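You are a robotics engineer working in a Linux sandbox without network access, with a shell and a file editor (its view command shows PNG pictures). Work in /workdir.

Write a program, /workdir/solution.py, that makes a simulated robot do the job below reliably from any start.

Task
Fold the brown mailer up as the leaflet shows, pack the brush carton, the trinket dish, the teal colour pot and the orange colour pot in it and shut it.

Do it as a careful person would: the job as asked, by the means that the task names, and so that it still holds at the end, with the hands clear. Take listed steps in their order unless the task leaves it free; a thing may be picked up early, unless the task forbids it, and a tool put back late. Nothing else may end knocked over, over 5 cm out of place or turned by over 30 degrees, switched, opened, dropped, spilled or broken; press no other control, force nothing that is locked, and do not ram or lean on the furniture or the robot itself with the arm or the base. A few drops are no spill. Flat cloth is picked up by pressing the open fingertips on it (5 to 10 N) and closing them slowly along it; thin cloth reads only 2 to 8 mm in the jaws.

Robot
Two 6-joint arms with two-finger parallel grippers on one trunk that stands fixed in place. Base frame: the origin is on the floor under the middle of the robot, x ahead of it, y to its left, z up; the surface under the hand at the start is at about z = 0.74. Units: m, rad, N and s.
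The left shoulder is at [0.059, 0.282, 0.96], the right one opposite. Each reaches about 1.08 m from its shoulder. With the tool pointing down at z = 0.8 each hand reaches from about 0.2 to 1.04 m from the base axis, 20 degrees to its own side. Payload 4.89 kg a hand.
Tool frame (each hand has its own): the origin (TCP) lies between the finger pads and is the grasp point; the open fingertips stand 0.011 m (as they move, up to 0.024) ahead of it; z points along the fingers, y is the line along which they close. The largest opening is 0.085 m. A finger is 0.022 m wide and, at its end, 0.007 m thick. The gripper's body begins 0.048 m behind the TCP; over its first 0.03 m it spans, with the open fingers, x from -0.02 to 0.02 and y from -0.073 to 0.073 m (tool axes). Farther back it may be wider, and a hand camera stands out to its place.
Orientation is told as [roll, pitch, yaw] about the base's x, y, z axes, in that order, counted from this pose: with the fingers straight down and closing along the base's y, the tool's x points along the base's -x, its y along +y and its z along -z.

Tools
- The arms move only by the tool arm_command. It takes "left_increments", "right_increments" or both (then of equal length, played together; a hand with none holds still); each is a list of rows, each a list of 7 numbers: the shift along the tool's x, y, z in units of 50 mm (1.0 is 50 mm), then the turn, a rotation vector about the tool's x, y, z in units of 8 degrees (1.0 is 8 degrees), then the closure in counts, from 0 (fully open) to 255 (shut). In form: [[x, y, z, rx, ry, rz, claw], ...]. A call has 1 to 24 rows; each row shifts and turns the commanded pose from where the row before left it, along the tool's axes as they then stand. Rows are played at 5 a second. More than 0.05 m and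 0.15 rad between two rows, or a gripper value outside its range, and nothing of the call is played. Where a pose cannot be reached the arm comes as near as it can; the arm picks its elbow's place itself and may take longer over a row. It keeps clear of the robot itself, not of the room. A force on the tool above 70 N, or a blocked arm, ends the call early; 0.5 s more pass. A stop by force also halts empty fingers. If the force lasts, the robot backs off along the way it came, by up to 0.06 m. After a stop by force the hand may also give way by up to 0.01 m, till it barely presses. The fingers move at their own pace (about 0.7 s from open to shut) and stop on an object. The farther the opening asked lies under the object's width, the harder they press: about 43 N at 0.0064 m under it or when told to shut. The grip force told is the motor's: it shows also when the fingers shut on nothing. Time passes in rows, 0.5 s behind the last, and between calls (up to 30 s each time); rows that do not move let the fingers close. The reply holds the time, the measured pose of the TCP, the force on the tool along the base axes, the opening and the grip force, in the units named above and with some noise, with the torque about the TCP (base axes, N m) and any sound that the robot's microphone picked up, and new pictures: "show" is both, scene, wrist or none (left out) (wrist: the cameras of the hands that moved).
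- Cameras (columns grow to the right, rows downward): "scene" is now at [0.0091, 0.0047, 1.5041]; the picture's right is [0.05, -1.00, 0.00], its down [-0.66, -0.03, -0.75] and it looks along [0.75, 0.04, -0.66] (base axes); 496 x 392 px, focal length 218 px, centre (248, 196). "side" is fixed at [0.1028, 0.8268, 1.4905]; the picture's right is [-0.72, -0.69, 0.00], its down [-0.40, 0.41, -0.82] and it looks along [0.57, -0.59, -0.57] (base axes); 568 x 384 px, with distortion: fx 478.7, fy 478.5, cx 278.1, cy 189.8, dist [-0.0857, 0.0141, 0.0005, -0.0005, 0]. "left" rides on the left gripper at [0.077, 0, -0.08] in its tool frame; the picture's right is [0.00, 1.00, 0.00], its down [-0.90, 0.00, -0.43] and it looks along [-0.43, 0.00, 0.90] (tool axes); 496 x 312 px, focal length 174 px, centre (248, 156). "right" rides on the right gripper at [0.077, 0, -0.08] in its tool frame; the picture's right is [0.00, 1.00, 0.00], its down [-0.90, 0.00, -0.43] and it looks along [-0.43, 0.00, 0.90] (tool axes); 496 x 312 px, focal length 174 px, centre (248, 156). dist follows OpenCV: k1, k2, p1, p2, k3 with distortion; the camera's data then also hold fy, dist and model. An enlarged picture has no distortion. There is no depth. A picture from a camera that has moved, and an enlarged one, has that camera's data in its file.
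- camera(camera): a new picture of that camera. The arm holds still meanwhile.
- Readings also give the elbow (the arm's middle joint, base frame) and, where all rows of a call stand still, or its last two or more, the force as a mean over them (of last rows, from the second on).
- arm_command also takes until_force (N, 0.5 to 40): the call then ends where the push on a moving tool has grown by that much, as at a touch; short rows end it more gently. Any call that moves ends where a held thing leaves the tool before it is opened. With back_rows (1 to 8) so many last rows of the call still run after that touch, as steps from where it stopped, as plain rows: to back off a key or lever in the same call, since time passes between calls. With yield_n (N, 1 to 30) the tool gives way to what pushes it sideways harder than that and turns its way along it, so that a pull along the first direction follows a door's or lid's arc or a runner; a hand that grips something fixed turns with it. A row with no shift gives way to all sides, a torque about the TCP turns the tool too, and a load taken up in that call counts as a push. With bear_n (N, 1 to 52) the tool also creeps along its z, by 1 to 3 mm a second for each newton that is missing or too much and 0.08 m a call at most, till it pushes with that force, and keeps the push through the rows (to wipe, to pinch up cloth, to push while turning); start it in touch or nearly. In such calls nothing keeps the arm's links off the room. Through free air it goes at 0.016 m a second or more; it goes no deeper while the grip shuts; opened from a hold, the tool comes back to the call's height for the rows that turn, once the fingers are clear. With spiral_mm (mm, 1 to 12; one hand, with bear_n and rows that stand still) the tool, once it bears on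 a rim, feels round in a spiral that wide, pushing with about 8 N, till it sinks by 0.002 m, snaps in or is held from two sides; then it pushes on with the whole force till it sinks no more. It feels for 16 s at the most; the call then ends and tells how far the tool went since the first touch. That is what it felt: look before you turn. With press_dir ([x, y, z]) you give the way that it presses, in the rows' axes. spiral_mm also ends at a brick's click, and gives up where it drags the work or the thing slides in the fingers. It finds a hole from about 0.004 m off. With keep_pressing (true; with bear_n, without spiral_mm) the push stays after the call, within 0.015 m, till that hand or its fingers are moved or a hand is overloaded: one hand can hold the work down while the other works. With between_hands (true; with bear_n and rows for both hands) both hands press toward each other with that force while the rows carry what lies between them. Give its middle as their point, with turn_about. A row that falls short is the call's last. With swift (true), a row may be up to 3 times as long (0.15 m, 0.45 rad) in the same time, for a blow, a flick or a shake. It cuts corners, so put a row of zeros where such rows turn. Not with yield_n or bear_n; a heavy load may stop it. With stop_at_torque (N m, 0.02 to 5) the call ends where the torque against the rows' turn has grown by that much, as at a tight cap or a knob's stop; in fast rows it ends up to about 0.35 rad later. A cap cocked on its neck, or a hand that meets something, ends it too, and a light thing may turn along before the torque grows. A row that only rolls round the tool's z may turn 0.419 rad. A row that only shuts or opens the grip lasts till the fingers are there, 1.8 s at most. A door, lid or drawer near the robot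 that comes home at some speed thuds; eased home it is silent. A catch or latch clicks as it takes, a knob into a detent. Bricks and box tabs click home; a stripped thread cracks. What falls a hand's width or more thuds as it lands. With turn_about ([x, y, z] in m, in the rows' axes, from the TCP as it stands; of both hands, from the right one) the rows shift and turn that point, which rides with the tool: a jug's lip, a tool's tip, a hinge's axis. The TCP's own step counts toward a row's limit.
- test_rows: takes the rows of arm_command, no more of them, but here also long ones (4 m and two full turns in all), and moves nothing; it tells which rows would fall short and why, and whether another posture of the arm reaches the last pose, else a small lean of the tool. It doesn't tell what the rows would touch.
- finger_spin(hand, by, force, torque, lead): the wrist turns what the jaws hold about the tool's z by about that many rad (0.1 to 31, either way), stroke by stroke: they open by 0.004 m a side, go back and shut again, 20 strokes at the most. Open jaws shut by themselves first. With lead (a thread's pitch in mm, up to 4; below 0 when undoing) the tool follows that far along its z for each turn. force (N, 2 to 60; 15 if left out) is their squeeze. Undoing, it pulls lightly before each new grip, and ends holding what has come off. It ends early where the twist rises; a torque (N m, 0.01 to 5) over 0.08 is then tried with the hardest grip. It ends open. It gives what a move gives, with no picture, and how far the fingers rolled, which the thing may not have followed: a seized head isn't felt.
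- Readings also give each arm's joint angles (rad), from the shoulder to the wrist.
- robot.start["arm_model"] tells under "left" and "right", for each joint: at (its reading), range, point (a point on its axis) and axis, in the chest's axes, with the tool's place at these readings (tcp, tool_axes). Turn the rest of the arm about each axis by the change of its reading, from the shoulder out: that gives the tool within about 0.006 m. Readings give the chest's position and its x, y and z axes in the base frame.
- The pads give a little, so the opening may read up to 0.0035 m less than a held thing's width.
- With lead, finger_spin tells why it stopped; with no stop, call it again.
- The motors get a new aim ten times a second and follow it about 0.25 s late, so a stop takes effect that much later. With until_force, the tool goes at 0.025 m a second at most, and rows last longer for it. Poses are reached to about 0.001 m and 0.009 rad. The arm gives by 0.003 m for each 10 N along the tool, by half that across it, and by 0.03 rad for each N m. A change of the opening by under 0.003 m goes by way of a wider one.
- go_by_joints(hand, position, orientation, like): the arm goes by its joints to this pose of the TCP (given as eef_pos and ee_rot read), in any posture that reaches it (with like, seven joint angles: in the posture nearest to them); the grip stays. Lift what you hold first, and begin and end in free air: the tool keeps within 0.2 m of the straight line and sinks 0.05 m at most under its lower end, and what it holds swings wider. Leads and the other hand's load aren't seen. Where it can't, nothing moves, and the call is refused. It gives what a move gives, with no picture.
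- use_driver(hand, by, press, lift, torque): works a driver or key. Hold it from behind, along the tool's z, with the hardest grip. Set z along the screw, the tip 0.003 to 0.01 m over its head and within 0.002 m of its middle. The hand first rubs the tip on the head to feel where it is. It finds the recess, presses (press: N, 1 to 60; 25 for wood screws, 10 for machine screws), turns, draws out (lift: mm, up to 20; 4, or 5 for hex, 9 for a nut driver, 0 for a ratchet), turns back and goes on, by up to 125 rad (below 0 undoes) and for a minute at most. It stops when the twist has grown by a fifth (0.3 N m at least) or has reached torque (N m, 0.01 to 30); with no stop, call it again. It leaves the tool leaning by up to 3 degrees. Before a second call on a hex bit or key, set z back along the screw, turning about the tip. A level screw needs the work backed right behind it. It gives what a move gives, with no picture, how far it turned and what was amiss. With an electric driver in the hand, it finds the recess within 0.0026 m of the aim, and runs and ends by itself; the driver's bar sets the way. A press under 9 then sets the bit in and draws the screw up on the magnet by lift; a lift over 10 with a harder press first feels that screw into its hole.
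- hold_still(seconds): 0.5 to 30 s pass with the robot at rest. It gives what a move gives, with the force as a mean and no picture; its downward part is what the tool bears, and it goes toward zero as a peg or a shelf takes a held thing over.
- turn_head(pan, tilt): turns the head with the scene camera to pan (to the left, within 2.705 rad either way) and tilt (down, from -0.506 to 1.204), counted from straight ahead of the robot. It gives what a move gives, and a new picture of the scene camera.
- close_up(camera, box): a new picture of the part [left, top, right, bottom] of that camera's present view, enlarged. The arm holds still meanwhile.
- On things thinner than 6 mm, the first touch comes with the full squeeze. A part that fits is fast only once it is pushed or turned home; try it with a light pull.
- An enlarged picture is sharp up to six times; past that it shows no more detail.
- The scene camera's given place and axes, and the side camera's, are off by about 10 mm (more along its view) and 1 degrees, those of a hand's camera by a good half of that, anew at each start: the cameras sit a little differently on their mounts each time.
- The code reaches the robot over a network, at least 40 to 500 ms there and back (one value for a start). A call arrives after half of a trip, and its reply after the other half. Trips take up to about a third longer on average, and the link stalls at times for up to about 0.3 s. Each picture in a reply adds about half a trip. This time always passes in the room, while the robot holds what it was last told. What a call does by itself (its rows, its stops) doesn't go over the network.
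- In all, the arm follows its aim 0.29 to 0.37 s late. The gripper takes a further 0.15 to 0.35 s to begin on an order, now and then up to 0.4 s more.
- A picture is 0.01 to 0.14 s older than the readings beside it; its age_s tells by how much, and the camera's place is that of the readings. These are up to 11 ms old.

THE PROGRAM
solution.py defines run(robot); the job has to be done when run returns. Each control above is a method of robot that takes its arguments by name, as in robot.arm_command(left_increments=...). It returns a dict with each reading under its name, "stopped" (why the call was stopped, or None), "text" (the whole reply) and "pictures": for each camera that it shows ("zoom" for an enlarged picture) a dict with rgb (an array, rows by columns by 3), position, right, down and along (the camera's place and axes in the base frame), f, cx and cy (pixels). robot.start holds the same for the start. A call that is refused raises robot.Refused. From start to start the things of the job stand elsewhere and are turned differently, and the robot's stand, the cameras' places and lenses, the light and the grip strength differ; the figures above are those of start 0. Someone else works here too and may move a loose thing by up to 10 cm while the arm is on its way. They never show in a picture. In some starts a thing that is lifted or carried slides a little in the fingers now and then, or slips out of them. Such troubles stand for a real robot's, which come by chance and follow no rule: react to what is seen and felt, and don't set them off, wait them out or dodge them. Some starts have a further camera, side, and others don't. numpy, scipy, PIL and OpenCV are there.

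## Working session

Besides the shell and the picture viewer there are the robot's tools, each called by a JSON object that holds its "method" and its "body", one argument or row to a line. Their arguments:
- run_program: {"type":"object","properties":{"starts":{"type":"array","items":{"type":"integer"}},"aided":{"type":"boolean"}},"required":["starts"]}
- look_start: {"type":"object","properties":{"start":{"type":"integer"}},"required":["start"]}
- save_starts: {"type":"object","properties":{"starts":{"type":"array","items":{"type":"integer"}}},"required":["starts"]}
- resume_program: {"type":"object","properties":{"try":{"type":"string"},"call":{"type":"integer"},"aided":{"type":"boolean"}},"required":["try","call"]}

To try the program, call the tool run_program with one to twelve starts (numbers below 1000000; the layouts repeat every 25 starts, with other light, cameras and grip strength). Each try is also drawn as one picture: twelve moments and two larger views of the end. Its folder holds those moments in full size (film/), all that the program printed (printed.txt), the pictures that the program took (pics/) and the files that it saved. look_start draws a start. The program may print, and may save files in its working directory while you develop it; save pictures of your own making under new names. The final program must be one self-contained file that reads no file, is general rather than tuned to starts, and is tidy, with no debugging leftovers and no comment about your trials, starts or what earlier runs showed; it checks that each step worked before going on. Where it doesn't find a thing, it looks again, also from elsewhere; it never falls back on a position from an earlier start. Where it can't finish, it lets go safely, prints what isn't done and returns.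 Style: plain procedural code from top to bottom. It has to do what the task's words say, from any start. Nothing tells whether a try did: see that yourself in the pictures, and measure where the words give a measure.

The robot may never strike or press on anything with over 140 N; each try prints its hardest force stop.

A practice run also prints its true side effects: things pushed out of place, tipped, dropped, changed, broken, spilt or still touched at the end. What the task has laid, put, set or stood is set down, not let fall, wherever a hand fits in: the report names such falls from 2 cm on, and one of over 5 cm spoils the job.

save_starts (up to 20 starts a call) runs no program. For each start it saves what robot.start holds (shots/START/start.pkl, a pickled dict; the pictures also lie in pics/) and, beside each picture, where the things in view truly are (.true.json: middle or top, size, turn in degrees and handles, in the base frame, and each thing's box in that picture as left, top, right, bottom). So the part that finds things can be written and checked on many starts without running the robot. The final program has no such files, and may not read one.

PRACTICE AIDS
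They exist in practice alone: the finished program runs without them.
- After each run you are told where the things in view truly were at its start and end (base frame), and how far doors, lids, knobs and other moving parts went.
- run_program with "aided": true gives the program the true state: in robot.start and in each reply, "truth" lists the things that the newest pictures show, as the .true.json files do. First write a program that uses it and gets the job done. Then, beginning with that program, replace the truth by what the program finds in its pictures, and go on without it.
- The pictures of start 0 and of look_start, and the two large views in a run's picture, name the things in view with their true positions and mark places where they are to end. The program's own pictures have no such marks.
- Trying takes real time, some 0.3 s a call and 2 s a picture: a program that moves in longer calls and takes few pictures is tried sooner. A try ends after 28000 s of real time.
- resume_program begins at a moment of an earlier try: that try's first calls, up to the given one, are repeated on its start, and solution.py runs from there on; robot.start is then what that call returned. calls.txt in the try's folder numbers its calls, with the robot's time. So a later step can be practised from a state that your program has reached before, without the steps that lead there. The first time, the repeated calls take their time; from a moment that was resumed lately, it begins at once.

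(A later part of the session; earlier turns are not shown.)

```bash
cd /workdir/dev && cat p2.py
```

```text
# ---------------------------------------------------------------- pictures

def as_view(picture, camera):
    """A picture with its camera's data, its colours scaled so that the bare table top is white."""
    view = {"camera": camera, "rgb": picture["rgb"].astype(np.float32) + 1, "position": np.array(picture["position"]) * 1000,
            "axes": np.stack([picture["right"], picture["down"], picture["along"]], axis=1),
            "f": picture["f"], "centre": np.array([picture["cx"], picture["cy"]])}
    view["rgb"] /= table_colour(view)
    return view


def table_colour(view):
    pixels = project(view, plane((660, -400), (1060, 400), 8, 0))
    bare = colours_at({"rgb": view["rgb"] * (1 - cover(view, panel_outlines(state["box"], state["folds"])))[..., None]}, pixels)
    bare = bare[bare[..., 2] > 0.5 * np.percentile(view["rgb"][..., 2], 99)]
    if len(bare) < 20:
        bare = view["rgb"].reshape(-1, 3)
    return np.median(bare[bare[:, 2] >= np.percentile(bare[:, 2], 60)], axis=0)


def look(camera):
    """A new picture. A hand's camera is placed by the arm's readings, which are finer than the picture's own data."""
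    view = as_view(state["robot"].camera(camera=camera)["pictures"][camera], camera)
    if camera in HANDS:
        position, axes, _ = measured(camera)
        offset, tilt = state["seats"].setdefault(camera, (axes.T @ (view["position"] - position), axes.T @ view["axes"]))
        view.update(position=position + axes @ offset, axes=axes @ tilt)
    return view


def look_closely(low, high):
    """An enlarged picture from the head of the space between two corners."""
    corners = np.array([[x, y, z] for x in (low[0], high[0]) for y in (low[1], high[1]) for z in (low[2], high[2])])
    whole = state["head view"]
    pixels = np.clip(project(whole, corners), 0, whole["rgb"].shape[1::-1])
    box = [int(n) for n in (*pixels.min(axis=0), *pixels.max(axis=0))]
    return as_view(state["robot"].close_up(camera="scene", box=box)["pictures"]["zoom"], "scene")


def camera_pose(view):
    """Where the camera is, with the error of its mount taken out."""
    mount = state["mounts"][view["camera"]]
    return view["position"] + view["axes"] @ mount[:3], view["axes"] @ Rotation.from_rotvec(np.radians(mount[3:])).as_matrix()


def project(view, points):
    position, axes = camera_pose(view)
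    local = (points - position) @ axes
    return view["centre"] + view["f"] * local[..., :2] / np.maximum(local[..., 2:], 1)


def cast(view, points, height):
    """Where points appear, seen from a camera, on the level plane at a height."""
    position = camera_pose(view)[0]
    return (position + (points - position) * (TABLE_Z + height - position[2]) / (points[..., 2:] - position[2]))[..., :2]


def colours_at(view, pixels):
    """Black outside the picture."""
    return cv2.remap(view["rgb"], (pixels - 0.5).astype(np.float32), None, cv2.INTER_LINEAR)


def plane(low, high, pitch, height):
    xs, ys = np.arange(low[0], high[0], pitch), np.arange(low[1], high[1], pitch)
    return np.stack(np.meshgrid(xs, ys, [TABLE_Z + height], indexing="ij"), axis=-1)[:, :, 0]


def from_above(views, points):
    """The colours at a grid of points, each from the picture that has it nearest to its middle."""
    image, best = np.zeros(points.shape, np.float32), np.zeros(points.shape[:2])
    for view in views:
        pixels = project(view, points)
        margin = np.minimum(pixels, view["rgb"].shape[1::-1] - pixels).min(axis=-1) - 1
        better = margin > best
        image[better], best[better] = colours_at(view, pixels)[better], margin[better]
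    return image


def tones(rgb):
    """Brightness, warmth (red over blue) and greenness (green over the other two)."""
    red, green, blue = np.moveaxis(np.log(rgb + 0.02), -1, 0)
    return rgb.mean(axis=-1), red - blue, green - (red + blue) / 2


def is_card(rgb):
    bright, warm, green = tones(rgb)
    return (bright > 0.15) & (warm > 0.25) & (warm < 1.8) & (abs(green - np.interp(warm, [0.5, 1.8], [0.06, 0.49])) < 0.12)


def is_table(rgb):
    bright, warm, green = tones(rgb)
    return (bright > 0.35) & (abs(warm) < 0.2) & (abs(green) < 0.07)


# ---------------------------------------------------------------- the mailer's shape

def rectangle(u0, u1, v0, v1):
    return [(u0, v0), (u1, v0), (u1, v1), (u0, v1)]


def arc(centre, radius, first, last):
    return [tuple(centre + radius * unit(angle)) for angle in np.linspace(first, last, 6)]


def cut_pattern():
    """Each panel of the flat blank: the panel it hangs on, a point and the axis of that crease, its outline."""
    panels = {
        "base": (None, (0, 0), X, rectangle(-90.8, 90.8, -56, 56)),
        "front wall": ("base", (0, -56), -X, rectangle(-88.3, 88.3, -109.8, -56)),
        "back wall": ("base", (0, 56), X, rectangle(-88.3, 88.3, 56, 110.4)),
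        "lid": ("back wall", (0, 110.4), X, rectangle(-82.2, 82.2, 110.4, 219.8)),
        "tuck flap": ("lid", (0, 219.8), X, [(-78, 219.8), (78, 219.8)] + arc((60, 249), 18, 0, 90) + arc((-60, 249), 18, 90, 180))}
    ear = np.array([(88.3, 57.3), (136, 57.3), (140.8, 62), (140.8, 92.5), (116, 106.3), (88.3, 108.3)])
    wing = [(82.2, 112), (91, 114), (98.5, 118), (106.5, 125), (118.4, 140), (128.5, 158), (128.5, 198.5), (82.2, 214.5)]
    inner = [(149.4, 53.8), (201.8, 50.2), (201.8, 40), (203.5, 40), (203.5, 20), (201.8, 20)]
    for hand in HANDS:
        for name, parent, crease, outline in (
                ("front ear", "front wall", 88.3, ear * (1, -1)),
                ("back ear", "back wall", 88.3, ear),
                ("wing", "lid", 82.2, wing),
                ("outer wall", "base", 90.8, rectangle(90.8, 144.9, -56.8, 56.8)),
                ("wall top", hand + " outer wall", 144.9, rectangle(144.9, 149.4, -55, 55)),
                ("inner wall", hand + " wall top", 149.4, inner + [(u, -v) for u, v in inner[::-1]])):
            panels[f"{hand} {name}"] = parent, (SIDE[hand] * crease, 0), -SIDE[hand] * Y, np.array(outline) * (SIDE[hand], 1)
    return panels


def edge_marks(outline):
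    """Points along an outline, each with the direction of its edge and the way out of the panel."""
    marks = []
    for start, end in zip(outline, np.roll(outline, -1, axis=0)):
        length = np.linalg.norm(end - start)
        along = (end - start) / length
        out = np.array([along[1], -along[0]])
        out *= np.sign(out @ (start - outline.mean(axis=0)))
        count = int(length / 5)
        marks += [(start + along * length * (k + 1) / (count + 1), along, out) for k in range(count)]
    return np.array(marks).reshape(-1, 3, 2)


PANELS = cut_pattern()
MARKS = {name: edge_marks(np.array(panel[3], float)) for name, panel in PANELS.items()}


def panel_frames(box, folds):
    """For each panel the origin and the two axes that carry the flat pattern's (u, v) to the card's middle layer."""
    frames = {None: (np.zeros(3), np.eye(3))}
    for name, (parent, point, axis, _) in PANELS.items():
        origin, axes = frames[parent]
        hinge, fold = np.append(point, 0), turn(axis, folds.get(name, 0))
        frames[name] = origin + axes @ (hinge - fold @ hinge), axes @ fold
    place = np.stack([level(box[2] + 90), level(box[2]), Z])
    middle = np.array([box[0], box[1], TABLE_Z + 1])
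    return {name: (middle + frames[name][0] @ place, frames[name][1].T[:2] @ place) for name in PANELS}


def panel_outlines(box, folds):
    return [origin + np.array(PANELS[name][3]) @ axes for name, (origin, axes) in panel_frames(box, folds).items()]


def mark_places(box, folds):
    frames = panel_frames(box, folds)
    marks = np.concatenate([MARKS[name] @ axes + np.outer([1, 0, 0], origin) for name, (origin, axes) in frames.items()])
    return marks[:, 0], marks[:, 1], marks[:, 2]


def cover(view, outlines):
    """The pixels of a picture that some panels fill."""
    covered = np.zeros(view["rgb"].shape[:2], np.uint8)
    for outline in outlines:
        cv2.fillPoly(covered, [np.int32(np.clip(project(view, outline) - 0.5, -1e4, 1e4) * 16)], 1, shift=4)
    return covered


def match_edges(view, reach):
    """Finds, up to 'reach' mm from where the model has them, the edges of the card against the table.

    Gives the marks that were found, where they lie in the picture, the edges' normals there and how many were not hidden.
    """
    points, along, out = mark_places(state["box"], state["folds"])
    sight = points - camera_pose(view)[0]
    across = np.cross(along, sight)
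    across /= np.linalg.norm(across, axis=1, keepdims=True)
    across *= np.sign((across * out).sum(axis=1, keepdims=True))
    half_thickness = abs((across * np.cross(along, out)).sum(axis=1))
    pixels = project(view, points)
    normals = (project(view, points + along) - pixels)[:, ::-1] * (1, -1)
    normals /= np.linalg.norm(normals, axis=1, keepdims=True) + 1e-9
    scale = ((project(view, points + across) - pixels) * normals).sum(axis=1)
    normals *= np.sign(scale)[:, None]
    scale = abs(scale)

    size = np.array(view["rgb"].shape[1::-1])
    covered = cover(view, panel_outlines(state["box"], state["folds"]))
    sought = ((pixels > 6) & (pixels < size - 6)).all(axis=1) & (cast(view, points, 0)[:, 0] > state["edge"])
    for distance in (2.5, 4.5, 7):
        probes = np.clip(pixels + distance * normals, 0, size - 1).astype(int)
        sought &= covered[probes[:, 1], probes[:, 0]] == 0
    marks = np.flatnonzero(sought)
    if len(marks) == 0:
        return marks, pixels[marks], normals[marks], 0

    pixels, normals, scale, half_thickness = pixels[marks], normals[marks], scale[marks], half_thickness[marks]
    span = np.ceil(min(reach * scale.max(), 60)) + 5
    offsets = np.arange(-span, span + 0.1, 0.5)
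    lines = (pixels + (half_thickness * scale)[:, None] * normals)[:, None] + offsets[:, None] * normals[:, None]
    rgb = sum(colours_at(view, lines + aside * normals[:, None, ::-1] * (1, -1)) for aside in (-1, 0, 1)) / 3
    paleness = rgb[..., 2] - 0.35 * (rgb[..., 0] + rgb[..., 1])
    rise = ndimage.gaussian_filter1d(paleness, 2, axis=1, order=1)
    likely = np.roll(is_card(rgb), 7, axis=1) & np.roll(is_table(rgb), -7, axis=1) & (rise > 0.008)
    likely &= (rise >= np.roll(rise, 1, axis=1)) & (rise >= np.roll(rise, -1, axis=1))
    likely &= abs(offsets) <= np.minimum(reach * scale + 1, span - 4)[:, None]
    peak = np.where(likely, rise / (1 + (offsets / span) ** 2 * 4), 0).argmax(axis=1)
    found = np.flatnonzero(likely.any(axis=1))
    before, top, after = (rise[found, peak[found] + k] for k in (-1, 0, 1))
    shift = offsets[peak[found]] + 0.25 * (before - after) / (before - 2 * top + after - 1e-9)
    beside = rgb[:, len(offsets) // 2 + np.array([-7, 7])]
    in_sight = (is_card(beside) | is_table(beside)).all(axis=1) | likely.any(axis=1)
    return marks[found], pixels[found] + shift[:, None] * normals[found], normals[found], in_sight.sum()


def fit_mailer(views, loose=(), reaches=(12, 6, 3, 2), calibrate=()):
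    """Fits the mailer's place, the angles of its loose panels and the named cameras' mounts to the pictures.

    Gives the share of the expected edge that was found where the fitted model has it.
    """
    def adopt(numbers):
        state["box"] = numbers[:3]
        state["folds"].update(zip(loose, numbers[3:]))
        state["mounts"].update(zip(calibrate, numbers[3 + len(loose):].reshape(-1, 6)))

    def edge_errors():
        points = mark_places(state["box"], state["folds"])[0]
        return np.concatenate([((project(view, points[marks]) - pixels) * normals).sum(axis=1)
                               for view, (marks, pixels, normals, _) in zip(views, matches)])

    def misfit(numbers):
        adopt(numbers)
        return np.concatenate([edge_errors() * weights, (numbers - expected) / spread])

    known = [*state["box"], *(state["folds"].get(name, 0) for name in loose)]
    numbers = np.concatenate([known, *(state["mounts"][camera] for camera in calibrate)])
    expected = np.concatenate([known, np.zeros(6 * len(calibrate))])
    spread = np.array([20, 20, 8] + [10] * len(loose) + [5, 5, 7, 0.6, 0.6, 0.6] * len(calibrate))
    for reach in reaches:
        matches = [match_edges(view, reach) for view in views]
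        for _ in range(3):
            weights = 1 / np.sqrt(1 + (edge_errors() / (reach / 4)) ** 2)
            errors = misfit(numbers)
            slopes = np.stack([misfit(numbers + nudge) - errors for nudge in np.diag(spread) * 1e-3], axis=1) * 1e3
            numbers = numbers - spread * np.linalg.lstsq(slopes, errors, rcond=None)[0]
            adopt(numbers)
    return (abs(edge_errors()) < 1.5).sum() / max(60, sum(match[3] for match in matches))


def swing_panels(views, names):
    """Sets each named panel to the angle at which the model covers most card and least table, the nearest where that is unclear."""
    top = [np.array([(x, y, TABLE_Z) for x, y in rectangle(state["edge"] + 3, 1060, -450, 450)])]
    evidence = [is_card(view["rgb"]) * cover(view, top).astype(np.float32) - is_table(view["rgb"]) for view in views]
    for name in names:
        angles = np.arange(-30, 150, 6)
        scores = -3.0 * abs(angles - state["folds"][name])
        for k, angle in enumerate(angles):
            outlines = panel_outlines(state["box"], {**state["folds"], name: angle})
            scores[k] += sum((cover(view, outlines) * card).sum() for view, card in zip(views, evidence))
        state["folds"][name] = angles[scores.argmax()]


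def spot_mailer(views, headings):
    """Takes the mailer's rough place from the patch of card colour on the table. Gives how well that fits (0 to 1)."""
    points = plane((100, -850), (1550, 850), 5, 1)
    card = np.float32(is_card(from_above(views, points)) - 0.5) * (points[..., 0] > state["edge"])
    best, last = -np.inf, state["box"][:2]
    for heading in headings:
        shape = np.zeros((161, 161), np.float32)
        for outline in panel_outlines((*last, heading), state["folds"]):
            cv2.fillPoly(shape, [np.int32(((cast(views[0], outline, 1) - last)[:, ::-1] / 5 + 80) * 16)], 1, shift=4)
        _, score, _, (column, row) = cv2.minMaxLoc(cv2.matchTemplate(card, shape, cv2.TM_CCORR) / shape.sum())
        if score > best:
            best, state["box"] = score, np.append(points[row + 80, column + 80, :2], heading)
    return best + 0.5


# ---------------------------------------------------------------- the things on the table

RED, BLUE = 0, 2
ITEMS = {
    "teal pot": {"size": (37, 37, 21), "hues": (168, 205), "saturation": 0.3, "rim": (16.2, 21, RED)},
    "orange pot": {"size": (37, 37, 21), "hues": (12, 33), "saturation": 0.56, "rim": (16.2, 21, BLUE)},
    "brush carton": {"size": (95, 28, 18), "hues": (65, 168), "saturation": 0.16},
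    "trinket dish": {"size": (58, 58, 20), "rim": (26.3, 18, RED)}}


def footprint(name, place):
    """Points round an item's outline on the table. A place is (x, y, bearing of the item's length)."""
    length, width, _ = ITEMS[name]["size"]
    if length == width:
        outline = np.array([unit(angle) for angle in range(0, 360, 20)])
    else:
        outline = np.array([(along, across) for along in np.linspace(-1, 1, 9) for across in (-1, 1)])
    return place[:2] + outline * (length / 2, width / 2) @ np.array([unit(place[2]), unit(place[2] + 90)])


def silhouette(name, place, view, height):
    """The outline that an item has in a picture, cast on the level plane at a height."""
    outline = footprint(name, place)
    corners = np.concatenate([np.c_[outline, np.full(len(outline), TABLE_Z + z)] for z in (0, ITEMS[name]["size"][2])])
    return cv2.convexHull(np.float32(cast(view, corners, height)))


def patch_measures(hull):
    """The middle, the long direction and the two sides of a convex outline."""
    moments = cv2.moments(hull)
    _, sides, angle = cv2.minAreaRect(hull)
    return np.array([moments["m10"] / moments["m00"], moments["m01"] / moments["m00"], angle + 90 * (sides[1] > sides[0])]), np.sort(sides)


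def colour_patches(name, views, low, high, tolerance):
    """The places of the patches that have an item's colour and about its size, the best first."""
    item = ITEMS[name]
    height = item["size"][2] / 2
    points = plane(low, high, 1, height)
    hue, saturation, value = cv2.split(cv2.cvtColor(from_above(views, points), cv2.COLOR_RGB2HSV))
    mask = (hue > item["hues"][0]) & (hue < item["hues"][1]) & (saturation > item["saturation"]) & (value > 0.07)
    mask = cv2.morphologyEx(np.uint8(mask), cv2.MORPH_CLOSE, np.ones((5, 5), np.uint8))
    mask = cv2.morphologyEx(mask, cv2.MORPH_OPEN, np.ones((3, 3), np.uint8))
    found = []
    for contour in cv2.findContours(mask, cv2.RETR_EXTERNAL, cv2.CHAIN_APPROX_SIMPLE)[0]:
        hull = cv2.convexHull(np.float32(contour[..., ::-1] + points[0, 0, :2]))
        if cv2.contourArea(hull) > 200:
            place, sides = patch_measures(hull)
            seen_at, expected = patch_measures(silhouette(name, place, views[0], height))
            place[:2] -= seen_at[:2] - place[:2]
            found.append((abs(sides + 1 - expected).max(), place))
    return [place for misfit, place in sorted(found, key=lambda patch: patch[0]) if misfit < tolerance]


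def bright_ring(rim, views, low, high, pitch, contrast):
    """The middle of the clearest thin bright ring with a rim's radius and height, and how much of it shows (0 to 1)."""
    radius, height, channel = rim
    points = plane(np.subtract(low, radius + 5), np.add(high, radius + 5), pitch, height)
    image = cv2.GaussianBlur(np.log(from_above(views, points)[..., channel] + 0.1), None, 0.7 / pitch)
    votes = np.zeros_like(image)
    for angle in range(0, 360, 12):
        inner, ring, outer = (cv2.warpAffine(image, np.c_[np.eye(2), -unit(angle)[::-1] * (radius + step) / pitch], image.shape[::-1])
                              for step in (-3.5, 0, 3.5))
        votes += np.tanh((2 * ring - inner - outer - abs(inner - outer) / 3) / contrast) / 30
    border = int((radius + 5) / pitch)
    _, score, _, (column, row) = cv2.minMaxLoc(votes[border:-border, border:-border])
    return points[row + border, column + border, :2], score


def spot_item(name, views, low, high):
    """An item's place between two corners, or None."""
    item = ITEMS[name]
    if "rim" not in item:
        return next(iter(colour_patches(name, views, low, high, 12)), None)
    areas = [(low, high)]
    if "hues" in item:
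        areas = [(place[:2] - 16, place[:2] + 16) for place in colour_patches(name, views, low, high, 28)]
    middle, score = max((bright_ring(item["rim"], views, *area, 1, 0.12) for area in areas), key=lambda ring: ring[1], default=(0, 0))
    if score < (0.5 if "hues" in item else 0.68):
        return None
    return np.append(bright_ring(item["rim"], views, middle - 3, middle + 3, 0.25, 0.6)[0], 0)


def table_edge(views):
    """The x of the table's near edge."""
    points = plane((450, -350), (800, 350), 2, 0)
    bright = np.percentile(from_above(views, points)[..., 2], 75, axis=1)
    return points[np.argmax(bright > 0.8 * bright.max()), 0, 0]


def clutter(views):
    """Points on the table that are taken by other things than the mailer and its items."""
    points = plane((state["edge"] + 10, -600), (1140, 600), 3, 0)
    taken = np.ones(points.shape[:2], bool)
    for view in views:
        rgb = from_above([view], points)
        bright = np.log(rgb.mean(axis=-1) + 0.02)
        taken &= ~is_table(rgb) | (ndimage.maximum_filter(bright, 3) - ndimage.minimum_filter(bright, 3) > 0.17)
    known = np.zeros(taken.shape, np.uint8)
    outlines = [cast(views[0], outline, 0) for outline in panel_outlines(state["box"], state["folds"])]
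    for outline in outlines + [silhouette(name, place, views[0], 0)[:, 0] for name, place in state["items"].items()]:
        cv2.fillPoly(known, [np.int32((outline - points[0, 0, :2])[:, ::-1] / 3 + 0.5)], 1)
    taken &= ~ndimage.binary_dilation(known, iterations=4)
    return points[ndimage.binary_opening(taken, np.ones((3, 3)))][:, :2]
```

```bash
cd /workdir/dev && cat p3.py
```

```text
# ---------------------------------------------------------------- keeping track

def table_views():
    return [look_closely((540, y - 200, TABLE_Z), (1120, y + 200, TABLE_Z)) for y in (330, 0, -330)]


def mailer_views():
    corners = np.concatenate(panel_outlines(state["box"], state["folds"]))
    return [look_closely(corners.min(axis=0) - (25, 25, 0), corners.max(axis=0) + 25)] + [look(hand) for hand in HANDS]


def observe(expected=None):
    """Brings the model of the mailer up to date, measuring the panels whose expected angles are given. Gives how far it has moved."""
    loose, last = list(expected or {}), state["box"]
    folds = {**state["folds"], **(expected or {})}
    fits = []
    for search in (False, True):
        state["box"], state["folds"] = last, dict(folds)
        if search:
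            spot_mailer(table_views(), last[2] + np.arange(-60, 61, 4))
        views = mailer_views()
        if loose:
            fit_mailer(views, loose, (12, 6))
            swing_panels(views, loose)
        fits.append((fit_mailer(views, loose), state["box"], state["folds"]))
        if fits[0][0] > 0.6:
            break
    share, *found = max(fits, key=lambda fit: fit[0])
    state["box"], state["folds"] = found if share > 0.4 else (last, folds)
    expect(share > 0.4, "the mailer cannot be made out")
    return np.linalg.norm((*(state["box"] - last)[:2], 2 * wrap(state["box"][2] - last[2])))


def search_table():
    """Pictures of the table: from the head and then, for as long as more are asked for, from the hands."""
    step_aside()
    yield table_views()
    for hand, y in (("left", 0), ("left", 330), ("right", -330), ("right", 0)):
        move(hand, viewpoint(np.array([830, y, TABLE_Z]), 420, 180, 25, 180))
        wait()
        view = look(hand)
        move(hand, aside(hand))
        yield [view]


def calibrate():
    """Finds the blank and, from its outline as seen from many sides, how the three cameras sit on their mounts."""
    step_aside()
    state["mounts"] = {camera: np.zeros(6) for camera in state["mounts"]}
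    views = table_views()
    state["edge"] = table_edge(views)
    expect(spot_mailer(views, range(-180, 180, 5)) > 0.75
           or any(spot_mailer(others, range(-180, 180, 5)) > 0.75 for others in search_table()), "no flat mailer is in sight")
    fit_mailer(views, reaches=(20, 12, 6))
    for hand in HANDS:
        side = SIDE[hand]
        for distance, camera, lean, toward in ((380, 180, 15, 180), (240, 180 + side * 55, 35, side * 110),
                                               (330, side * 90, 20, side * 130), (300, side * 35, 35, side * 160)):
            move(hand, viewpoint(box_point(0, 60), distance, camera, lean, toward))
            wait()
            views.append(look(hand))
        move(hand, aside(hand))
    share = fit_mailer(views, reaches=(30, 20, 12, 6, 3, 2), calibrate=("scene",) + HANDS)
    expect(share > 0.5 and observe() < 5, "the pictures of the blank do not agree")
    state["edge"] = table_edge(views[:3])


def survey(names):
    missing = set(names)
    for views in search_table():
        places = {name: spot_item(name, views, (state["edge"], -560), (1090, 560)) for name in missing}
        state["items"].update({name: place for name, place in places.items() if place is not None})
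        missing = {name for name, place in places.items() if place is None}
        if not missing:
            return
    raise Trouble("not in sight: " + ", ".join(missing))


# ---------------------------------------------------------------- picking and placing

def obstacles(name):
    others = [footprint(other, place) for other, place in state["items"].items() if other != name]
    return cKDTree(np.concatenate([state["clutter"]] + others))


def finger_room(name, place, camera, others):
    """How far the open fingers stay from other things when they stand on either side of an item."""
    across = ITEMS[name]["size"][1] / 2 + 14
    corners = [place[:2] + along * unit(camera) + side * across * unit(camera + 90) for along in (-11, 0, 11) for side in (-1, 1)]
    return others.query(corners)[0].min() - 4


def grip_pose(name, point, axes, up=Z):
    """The pose that holds an item which has the middle of its underside at a point."""
    return tip_pose(point + up * PACKING[name]["grip"], axes, ITEMS[name]["size"][1])


def choose_grip(name, place, for_packing):
    """The best pose to pick an item up in, or None. For packing the hand must lean as it will need to in the box."""
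    hand, pitch = PACKING[name]["hand"], PACKING[name]["pitch"]
    point, others = np.append(place[:2], TABLE_Z), obstacles(name)
    length, width, _ = ITEMS[name]["size"]
    options = []
    for camera in np.arange(60, 301, 15) if length == width else (place[2] + np.array([0, 180])) % 360:
        axes = hand_axes(camera, pitch, camera) if for_packing else within_reach(hand, point + Z * 125, camera)
        pose, room = grip_pose(name, point, axes), finger_room(name, place, camera, others)
        if 35 < camera < 325 and room > 3 and spare_reach(hand, raised(pose, 110)) > 6:
            options.append((min(room, 15) - 60 * abs(axes[2, 1]) - abs(camera - 180) / 30, pose))
    return max(options, key=lambda option: option[0], default=(0, None))[1]


def pick(name, for_packing):
    """Picks an item up, after a close look from just above it. Gives the pose in which it was gripped."""
    hand, width = PACKING[name]["hand"], ITEMS[name]["size"][1]
    for glance in range(6):
        last = state["items"][name]
        grip = choose_grip(name, last, for_packing)
        expect(grip is not None, f"the {name} cannot be gripped where it is")
        over = opened(raised(grip, 50), width + 20)
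        move(hand, *[raised(over, 60)] * (glance == 0), over)
        place = spot_item(name, [look(hand)], last[:2] - 110, last[:2] + 110)
        expect(place is not None, f"the {name} is not where it was")
        state["items"][name] = place
        twist = wrap(place[2] - last[2], 180)
        if np.linalg.norm(place[:2] - last[:2]) > 5 or abs(twist) > 6:
            continue

        grip = opened(grip_pose(name, np.append(place[:2], TABLE_Z), turn(Z, twist) @ grip[1]), width + 20)
        move(hand, raised(grip, 22), grip, step=12)
        if force(hand)[2] < 6:
            set_jaws(hand, width - 8)
            if abs(jaws(hand) - width) < 4.5:
                state["carried"] = name, aim(hand)
                return aim(hand)
            set_jaws(hand, width + 20)
        move(hand, raised(grip, 50))
    raise Trouble(f"the fingers keep missing the {name}")


def put_down(name, pose):
    hand, width = PACKING[name]["hand"], ITEMS[name]["size"][1]
    move(hand, opened(raised(pose, 12), width - 8), step=20)
    move(hand, opened(pose, width - 8), step=4)
    expect(jaws(hand) > width - 6, f"the {name} has slipped out")
    state["carried"] = None
    set_jaws(hand, jaws(hand) + 9)
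    move(hand, raised(aim(hand), 25), step=15)


# ---------------------------------------------------------------- making room

def choose_home():
    """The box is folded at the table's near edge, its lid away from the robot, as far from other things as need be."""
    x = state["edge"] + 62
    beside = state["clutter"][state["clutter"][:, 0] < x + 290, 1]
    y = max(range(-40, 41, 10), key=lambda y: abs(beside - y).min(initial=380) - abs(y) / 2)
    state["home"] = np.array([x, y, 0.0])


def course():
    """The places that the blank passes on its way home: straight to where there is room to turn, then round."""
    x, y, _ = state["home"]
    heading = wrap(state["box"][2])
    turning = [(x + np.interp(abs(angle), [0, 45], [50, 78]), np.interp(abs(angle), [20, 70], [y, 0]), angle)
               for angle in np.linspace(heading, 0, 2 + int(abs(heading) / 3))]
    middles = np.concatenate([np.linspace((*box_point(0, 50)[:2], heading), turning[0], 8), turning[1:]])
    return [np.append(middle[:2] - 50 * unit(middle[2]), middle[2]) for middle in middles]


def needed_ground():
    """Points that the blank sweeps over on its way home, or that the hands need for folding it there."""
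    x, y, _ = state["home"]
    swept = [mark_places(box, {})[0][:, :2] for box in course()]
    worked = [plane((x - 70, y - side), (x + depth, y + side + 1), 10, 0)[..., :2].reshape(-1, 2) for side, depth in ((250, 31), (200, 171))]
    return cKDTree(np.concatenate(swept + worked))


def parking_place(name, ground, margin):
    """The nearest free place from which an item can be packed later."""
    here, others = state["items"][name], obstacles(name)
    xs = np.arange(state["edge"] + ITEMS[name]["size"][0] / 2 + 20, 980, 10)
    places = [np.array([x, SIDE[PACKING[name]["hand"]] * y, 0]) for x in xs for y in range(180, 480, 10)]
    for place in sorted(places, key=lambda place: np.linalg.norm(place[:2] - here[:2])):
        outline = footprint(name, place)
        if (ground.query(outline)[0].min() > margin and others.query(outline)[0].min() > margin
                and finger_room(name, place, 180, others) > 8 and choose_grip(name, place + (12, 0, 0), True) is not None):
            return place
    return None


def park(name, ground):
    """Moves an item out of the way, low over the table."""
    hand = PACKING[name]["hand"]
    place = next((place for margin in (32, 24) if (place := parking_place(name, ground, margin)) is not None), None)
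    expect(place is not None, f"there is no free place for the {name}")
    grip = pick(name, False)
    down = grip_pose(name, np.append(place[:2], TABLE_Z + 1), turn(Z, -lean_and_yaw(grip[1])[2]) @ grip[1])
    move(hand, raised(grip, 35), opened(raised(down, 35), grip[2]), step=20)
    put_down(name, down)
    state["items"][name] = place
    move(hand, raised(aim(hand), 90))


def make_room():
    """Parks the items that are in the way or too far off to be packed from where they lie."""
    for _ in range(4):
        survey(ITEMS)
        observe()
        state["clutter"] = clutter(table_views())
        choose_home()
        ground = needed_ground()
        awkward = [name for name, place in state["items"].items()
                   if ground.query(footprint(name, place))[0].min() < 16 or choose_grip(name, place, True) is None]
        if not awkward:
            return
        for name in awkward:
            if choose_grip(name, state["items"][name], False) is not None:
                move(OTHER[PACKING[name]["hand"]], aside(OTHER[PACKING[name]["hand"]]))
                park(name, ground)
    raise Trouble("the table cannot be cleared")


def in_notch(hand, box, crossed, height):
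    """A fingertip in the notch between a back ear and a wing. It is never aimed below the table top beyond its edge."""
    point = box[:2] + 120 * unit(box[2]) + 122 * unit(box[2] + SIDE[hand] * (-90 if crossed else 90))
    point = np.append(point, TABLE_Z + max(height, np.interp(point[0] - state["edge"], [-5, 10], [1, -3])))
    axes = within_reach(hand, point, box[2] + (0 if crossed else 180))
    return tip_pose(point + Z * tip_extent(axes, Z), axes)


def is_home(depth=10, side=20, angle=6):
    error = state["box"] - state["home"]
    return abs(error[0]) < depth and abs(error[1]) < side and abs(wrap(error[2])) < angle


def bring_home():
    """Steers the flat blank over the table with a fingertip in each of its notches; half way round, the hands change over."""
    def steer(boxes, height, step=40, outward=0):
        move_both({hand: [in_notch(hand, box + Y * SIDE[hand] * outward, crossed, height) for box in boxes] for hand in HANDS}, step)

    for _ in range(7):
        if is_home():
            return
        crossed = abs(wrap(state["box"][2])) > 86
        steer([state["box"]], 130, outward=120)
        steer([state["box"]], 90)
        steer([state["box"]], 30)
        boxes = [state["box"]]
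        if observe() < 5:
            boxes = [box for box in course() if abs(box[2]) > 76 or not crossed]
            steer(boxes[:1], 10, step=10)
            steer(boxes[:1], -3, step=3)
            steer(boxes, -3, step=10)
            state["box"] = boxes[-1]
        steer(boxes[-1:], 90)
        steer(boxes[-1:], 130, outward=120)
        observe()
    raise Trouble("the blank does not follow the fingers")
```

```bash
cd /workdir/dev && cat p4.py
```

```text
# ---------------------------------------------------------------- folding the tray

def pin(hand, u, v, camera, lean, toward, depth=10):
    """Pins the mailer to the table with shut fingertips."""
    move(hand, at(hand, u, v, 18, camera, lean, toward))
    move(hand, at(hand, u, v, 1 - depth, camera, lean, toward), step=6)
    expect(8 < force(hand)[2] < 60, "the mailer is not held down")


def bear_down(hand, newtons):
    for _ in range(5):
        missing = newtons - force(hand)[2]
        if missing > 2:
            move(hand, raised(aim(hand), -min(0.4 * missing, 5)), step=2)


def approach(way):
    """Takes the hands along poses that depend on the mailer's place, and follows if it has moved meanwhile."""
    move_both(way())
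    for _ in range(3):
        if observe() < 5:
            return
        move_both({hand: poses[-1:] for hand, poses in way().items()})
    raise Trouble("the mailer does not lie still")


def pin_base(hand):
    approach(lambda: {hand: [at(hand, 25, -2, 130, -45, 15, -20)]})
    pin(hand, 25, -2, -45, 15, -20)


def unpin(hand):
    move(hand, raised(aim(hand), 135))
    rest(hand)


def is_near(name, angle, tolerance):
    return abs(state["folds"][name] - angle) <= tolerance


def behind_front_wall(angle, u, radius=42, lean=0):
    return at("right", u, *swung((-56, 0), radius, 180 - angle), -90, lean, -90, offset=(-11, 0, 0))


def raise_front_wall():
    """The front wall lies over the table's edge: a slanted finger lifts it and folds it well past upright, as it springs back."""
    bring_home()
    approach(lambda: {"left": [at("left", 15, 25, 110, 0, 25, 20)], "right": [at("right", 30, -150, 110, -90, 20, -90)]})
    expect(is_home(12, 25, 7), "the blank has been moved")
    pin("left", 15, 25, 0, 25, 20)
    move("right", behind_front_wall(20, 30, 85, 35), behind_front_wall(-12, 30, 68, 35))
    move("right", *[behind_front_wall(angle, np.interp(angle, [40, 110], [30, 50]), np.interp(angle, [-12, 15, 50], [52, 48, 42]),
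                                      np.interp(angle, [30, 80], [35, 0])) for angle in np.linspace(-12, 150, 24)], step=8)
    wait(3)
    move("right", *[behind_front_wall(angle, 50) for angle in range(140, 70, -15)], at("right", 50, -100, 110, -90))
    move("left", raised(aim("left"), 110))
    rest(*HANDS)
    observe({"front wall": 84, "left front ear": -10, "right front ear": -10})
    expect(is_near("front wall", 88, 22), "the front wall does not stand")


def lifting_base(angle, opening=0):
    """The right hand holding the front wall while the base swings up about the back crease."""
    lean = angle * 0.44
    v, z = swung((56, 0), 114, 180 - angle) + 12 * unit(90 - lean)
    return at("right", 50, v, z, 0, lean, 90, opening)


def behind_lid(angle):
    """The right fingertips under the lid, sliding in toward the back wall as both swing up."""
    stages = [20, 90, 105, 120, 135, 145, 160]
    radius = np.interp(angle, stages, [172, 170, 160, 120, 72, 46, 42])
    lean = np.interp(angle, stages, [65, 60, 50, 35, 20, 10, 5])
    u = np.interp(angle, stages, [65, 65, 62, 55, 45, 35, 30])
    out = unit(angle - 90)
    v, z = swung((56, 0), radius, angle) + out * (1 + 11 * abs(out[0]) + 7 * abs(out[1]) * np.sin(np.radians(lean)))
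    return at("right", u, v, z, -90, lean, 0)


def crease_back_wall():
    """Nothing gets under the flat lid, so the back wall is pinned and the base swung up instead: the lid then lifts off the table."""
    approach(lambda: {"right": [at("right", 50, -57, 100, opening=35)]})
    move("right", at("right", 50, -57, 13, opening=35), step=20)
    set_jaws("right", 0)
    expect(1 < jaws("right") < 6, "the fingers have missed the front wall")
    state["box"] = state["home"]
    move("right", lifting_base(0), step=10)
    approach(lambda: {"left": [at("left", 60, 82, 100, 0, 25, 0)]})
    pin("left", 60, 82, 0, 25, 0, depth=7)
    move("right", *[lifting_base(angle) for angle in range(7, 64, 7)])
    wait(1)
    move("right", *[lifting_base(angle) for angle in range(56, 27, -7)])
    move("left", raised(aim("left"), 30), at("left", 150, 60, 90, 0, 25, 0))
    move_both({"right": [lifting_base(angle) for angle in (21, 14, 7, 0)], "left": [at("left", 130, -5, 60, 0, 35, 0)]})
    pin("left", 130, -5, 0, 35, 0, depth=7)
    set_jaws("right", 28)
    move("right", at("right", 50, -58, 100, opening=28))
    rest("right")
    observe({"back wall": 22})
    expect(state["folds"]["back wall"] > 12, "the lid has not lifted off the table")


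def fold_back_wall():
    """Swings the lid and the back wall far over the base, then does the front wall again, so that both stay upright."""
    crease_back_wall()
    move("right", at("right", 200, 60, 130, -90, 10, 0), at("right", 160, 225, 90, -90, 50, 0), at("right", 110, 225, 42, -90, 65, 0))
    move("right", at("right", 65, 222, 42, -90, 65, 0), step=20)
    move("right", *[behind_lid(angle) for angle in [*range(20, 91, 7), *np.arange(96, 160, 4.5)]])
    wait(8)
    move("right", *[behind_lid(angle) for angle in range(150, 69, -10)], at("right", 200, 150, 170, -90, 40, 0), ready("right"))
    move("right", at("right", 40, -110, 130, -90), at("right", 40, -100, 45, -90))
    move("right", *[behind_front_wall(angle, 40) for angle in np.linspace(70, 159, 13)])
    wait(8)
    move("right", *[behind_front_wall(angle, 40) for angle in range(150, 70, -15)], at("right", 40, -100, 110, -90))
    move("left", raised(aim("left"), 110))
    rest(*HANDS)
    observe({"back wall": 92, "lid": 0, "front wall": 93, **{f"{hand} {end} ear": -20 for hand in HANDS for end in ("front", "back")}})
    expect(is_near("back wall", 93, 10) and is_near("front wall", 93, 10), "the front and back walls do not stand upright")


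def behind_flap(hand, hinge, end, radius, z, angle, lean, toward, gap=0):
    """Shut fingertips on the outer face of an upright flap that is turned in by an angle, at the front (-1) or back (1) end."""
    out = unit(end * (90 - angle))
    axes = at(hand, 0, 0, 0, -90, lean, toward)[1]
    u, v = swung(hinge, radius, -end * angle) + out * (1 + gap + tip_extent(axes, level(box_bearing(hand, bearing(out)))))
    return at(hand, u, v, z, -90, lean, toward)


def behind_ear(hand, end, angle, gap=0):
    toward = end * np.interp(angle, [-35, 0, 45, 90, 165], [55, 30, 10, -5, -25] if end < 0 else [38, 25, 3, -10, -25])
    lean = 40 if end < 0 else np.interp(angle, [-30, 0, 60, 110], [41, 48, 48, 40])
    return behind_flap(hand, (88.3, end * 57), end, 33, 12, angle, lean, toward, gap)


def fold_ears(hand):
    """Turns the two ears of one side in, far enough for them to spring back to square."""
    ears = {f"{hand} back ear": 1, f"{hand} front ear": -1}
    pin_base(OTHER[hand])
    for end in ears.values():
        start, finish = behind_ear(hand, end, -30, 10), behind_ear(hand, end, 75, 5)
        move(hand, raised(backed(start, 60), 60), backed(start, 60), start)
        move(hand, *[behind_ear(hand, end, angle) for angle in np.linspace(-30, 166, 21)])
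        wait(1)
        move(hand, *[behind_ear(hand, end, angle) for angle in np.linspace(166, 85, 6)], finish, backed(finish, 60), raised(backed(finish, 60), 60))
    rest(hand)
    unpin(OTHER[hand])
    observe({"back wall": 85, "front wall": 85, **dict.fromkeys(ears, 90)})
    expect(all(state["folds"][name] > 55 for name in ears), f"the {hand} ears have not turned in")


def crease_side(hand):
    """Wedges the edge of the flat side flap off the table, so that a finger can get under it."""
    def at_edge(u, z):
        return at(hand, u, 0, z, offset=(-11, 0, 0))

    for radius in (49.5, 48, 46.5):
        move(hand, at_edge(218, 100), at_edge(214, 20))
        move(hand, at_edge(213, 6), at_edge(212, -1), at_edge(147.5 + radius, -1), step=3)
        move(hand, *[at_edge(*swung((147.5, -1), radius, angle)) for angle in [1.5, 3, 4.5, *np.arange(6, 56, 2.5)]])
        move(hand, at_edge(190, 48), at_edge(222, 45))
        rest(hand)
        observe({f"{hand} inner wall": 20})
        if state["folds"][f"{hand} inner wall"] > 5:
            return
    raise Trouble(f"the {hand} side flap has not lifted")


def roll_side(hand):
    """Raises the outer wall, tips the inner wall over the ears and presses the two creases between them."""
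    def under(u, z, lean):
        return at(hand, u, -10, z, 0, lean, 0, offset=(-11, 0, 0))

    move(hand, under(218, 100, 15), under(218, 40, 15))
    move(hand, under(214, 11, 22), under(197, 11, 22), step=10)
    move(hand, *[under(*swung((90.8, 1), np.interp(angle, [10, 40], [103, 95]), angle), np.interp(angle, [10, 60], [25, 35]))
                 for angle in range(10, 91, 8)])
    move(hand, *[under(*swung((90, 60), radius, angle), lean) for angle, radius, lean in ((105, 33, 35), (120, 30, 35), (135, 26, 35), (148, 20, 32))])
    move(hand, at(hand, 88, -10, 62, 0, 30, 0), step=3)
    move(hand, *[at(hand, u, -10, z, 0, lean, 0) for u, z, lean in ((88, 58, 30), (86.9, 54, 25), (86.9, 51, 15), (87.5, 49, 5), (88, 46, 0))],
         step=2, twist=4)
    bear_down(hand, 30)
    wait(2)
    move(hand, at(hand, 88, -10, 66, 0, 10, 0), at(hand, 120, -10, 85, 0, 20, 0), at(hand, 170, -10, 90, 0, 20, 0), step=15)


def close_side(hand):
    """Takes the sprung double wall between the fingers, stands it up and squeezes it shut over the ears."""
    def astride(u, z, lean, opening):
        return at(hand, u, 0, z, -90, lean, 0, opening, (0, SIDE[hand] * opening / 2, 0))

    move(hand, astride(185, 70, 30, 38), astride(170, 42, 35, 38))
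    move(hand, astride(92.5, 45, 35, 38), step=10)
    move(hand, astride(92.5, 38, 25, 36), astride(92.5, 28, 12, 32), astride(92.3, 20, 0, 24), step=4, twist=4)
    for opening in (16, 10, 6, 2):
        move(hand, astride(min(92.3, 88.5 + opening / 2), 14, 0, opening), step=3)
    thickness = jaws(hand)
    move(hand, astride(105, 16, 0, 33))
    move(hand, astride(105, 25, 0, 70))
    move(hand, raised(aim(hand), 80))
    expect(4 < thickness < 12, f"the {hand} wall has not closed over the ears")


def lock_side(hand):
    """Presses on the double wall until its two tabs click into the base."""
    move(hand, at(hand, 88.5, -10, 105))
    state["clicks"] = 0
    move(hand, at(hand, 88.5, -10, 62), step=15)
    move(hand, at(hand, 88.5, -10, 51), step=2)
    for newtons in (15, 25):
        if state["clicks"] < 2:
            bear_down(hand, newtons)
    move(hand, at(hand, 88.5, -10, 130))


def fold_side(hand):
    pin_base(OTHER[hand])
    if state["folds"].setdefault(f"{hand} outer wall", 0) < 25:
        crease_side(hand)
        roll_side(hand)
    close_side(hand)
    lock_side(hand)
    rest(hand)
    unpin(OTHER[hand])
    state["folds"].update({f"{hand} {panel}": 90 for panel in ("wall top", "inner wall", "front ear", "back ear")})
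    observe({f"{hand} outer wall": 90, "back wall": 90, "lid": state["folds"]["lid"]})
    expect(is_near(f"{hand} outer wall", 90, 8), f"the {hand} wall has not locked")
```

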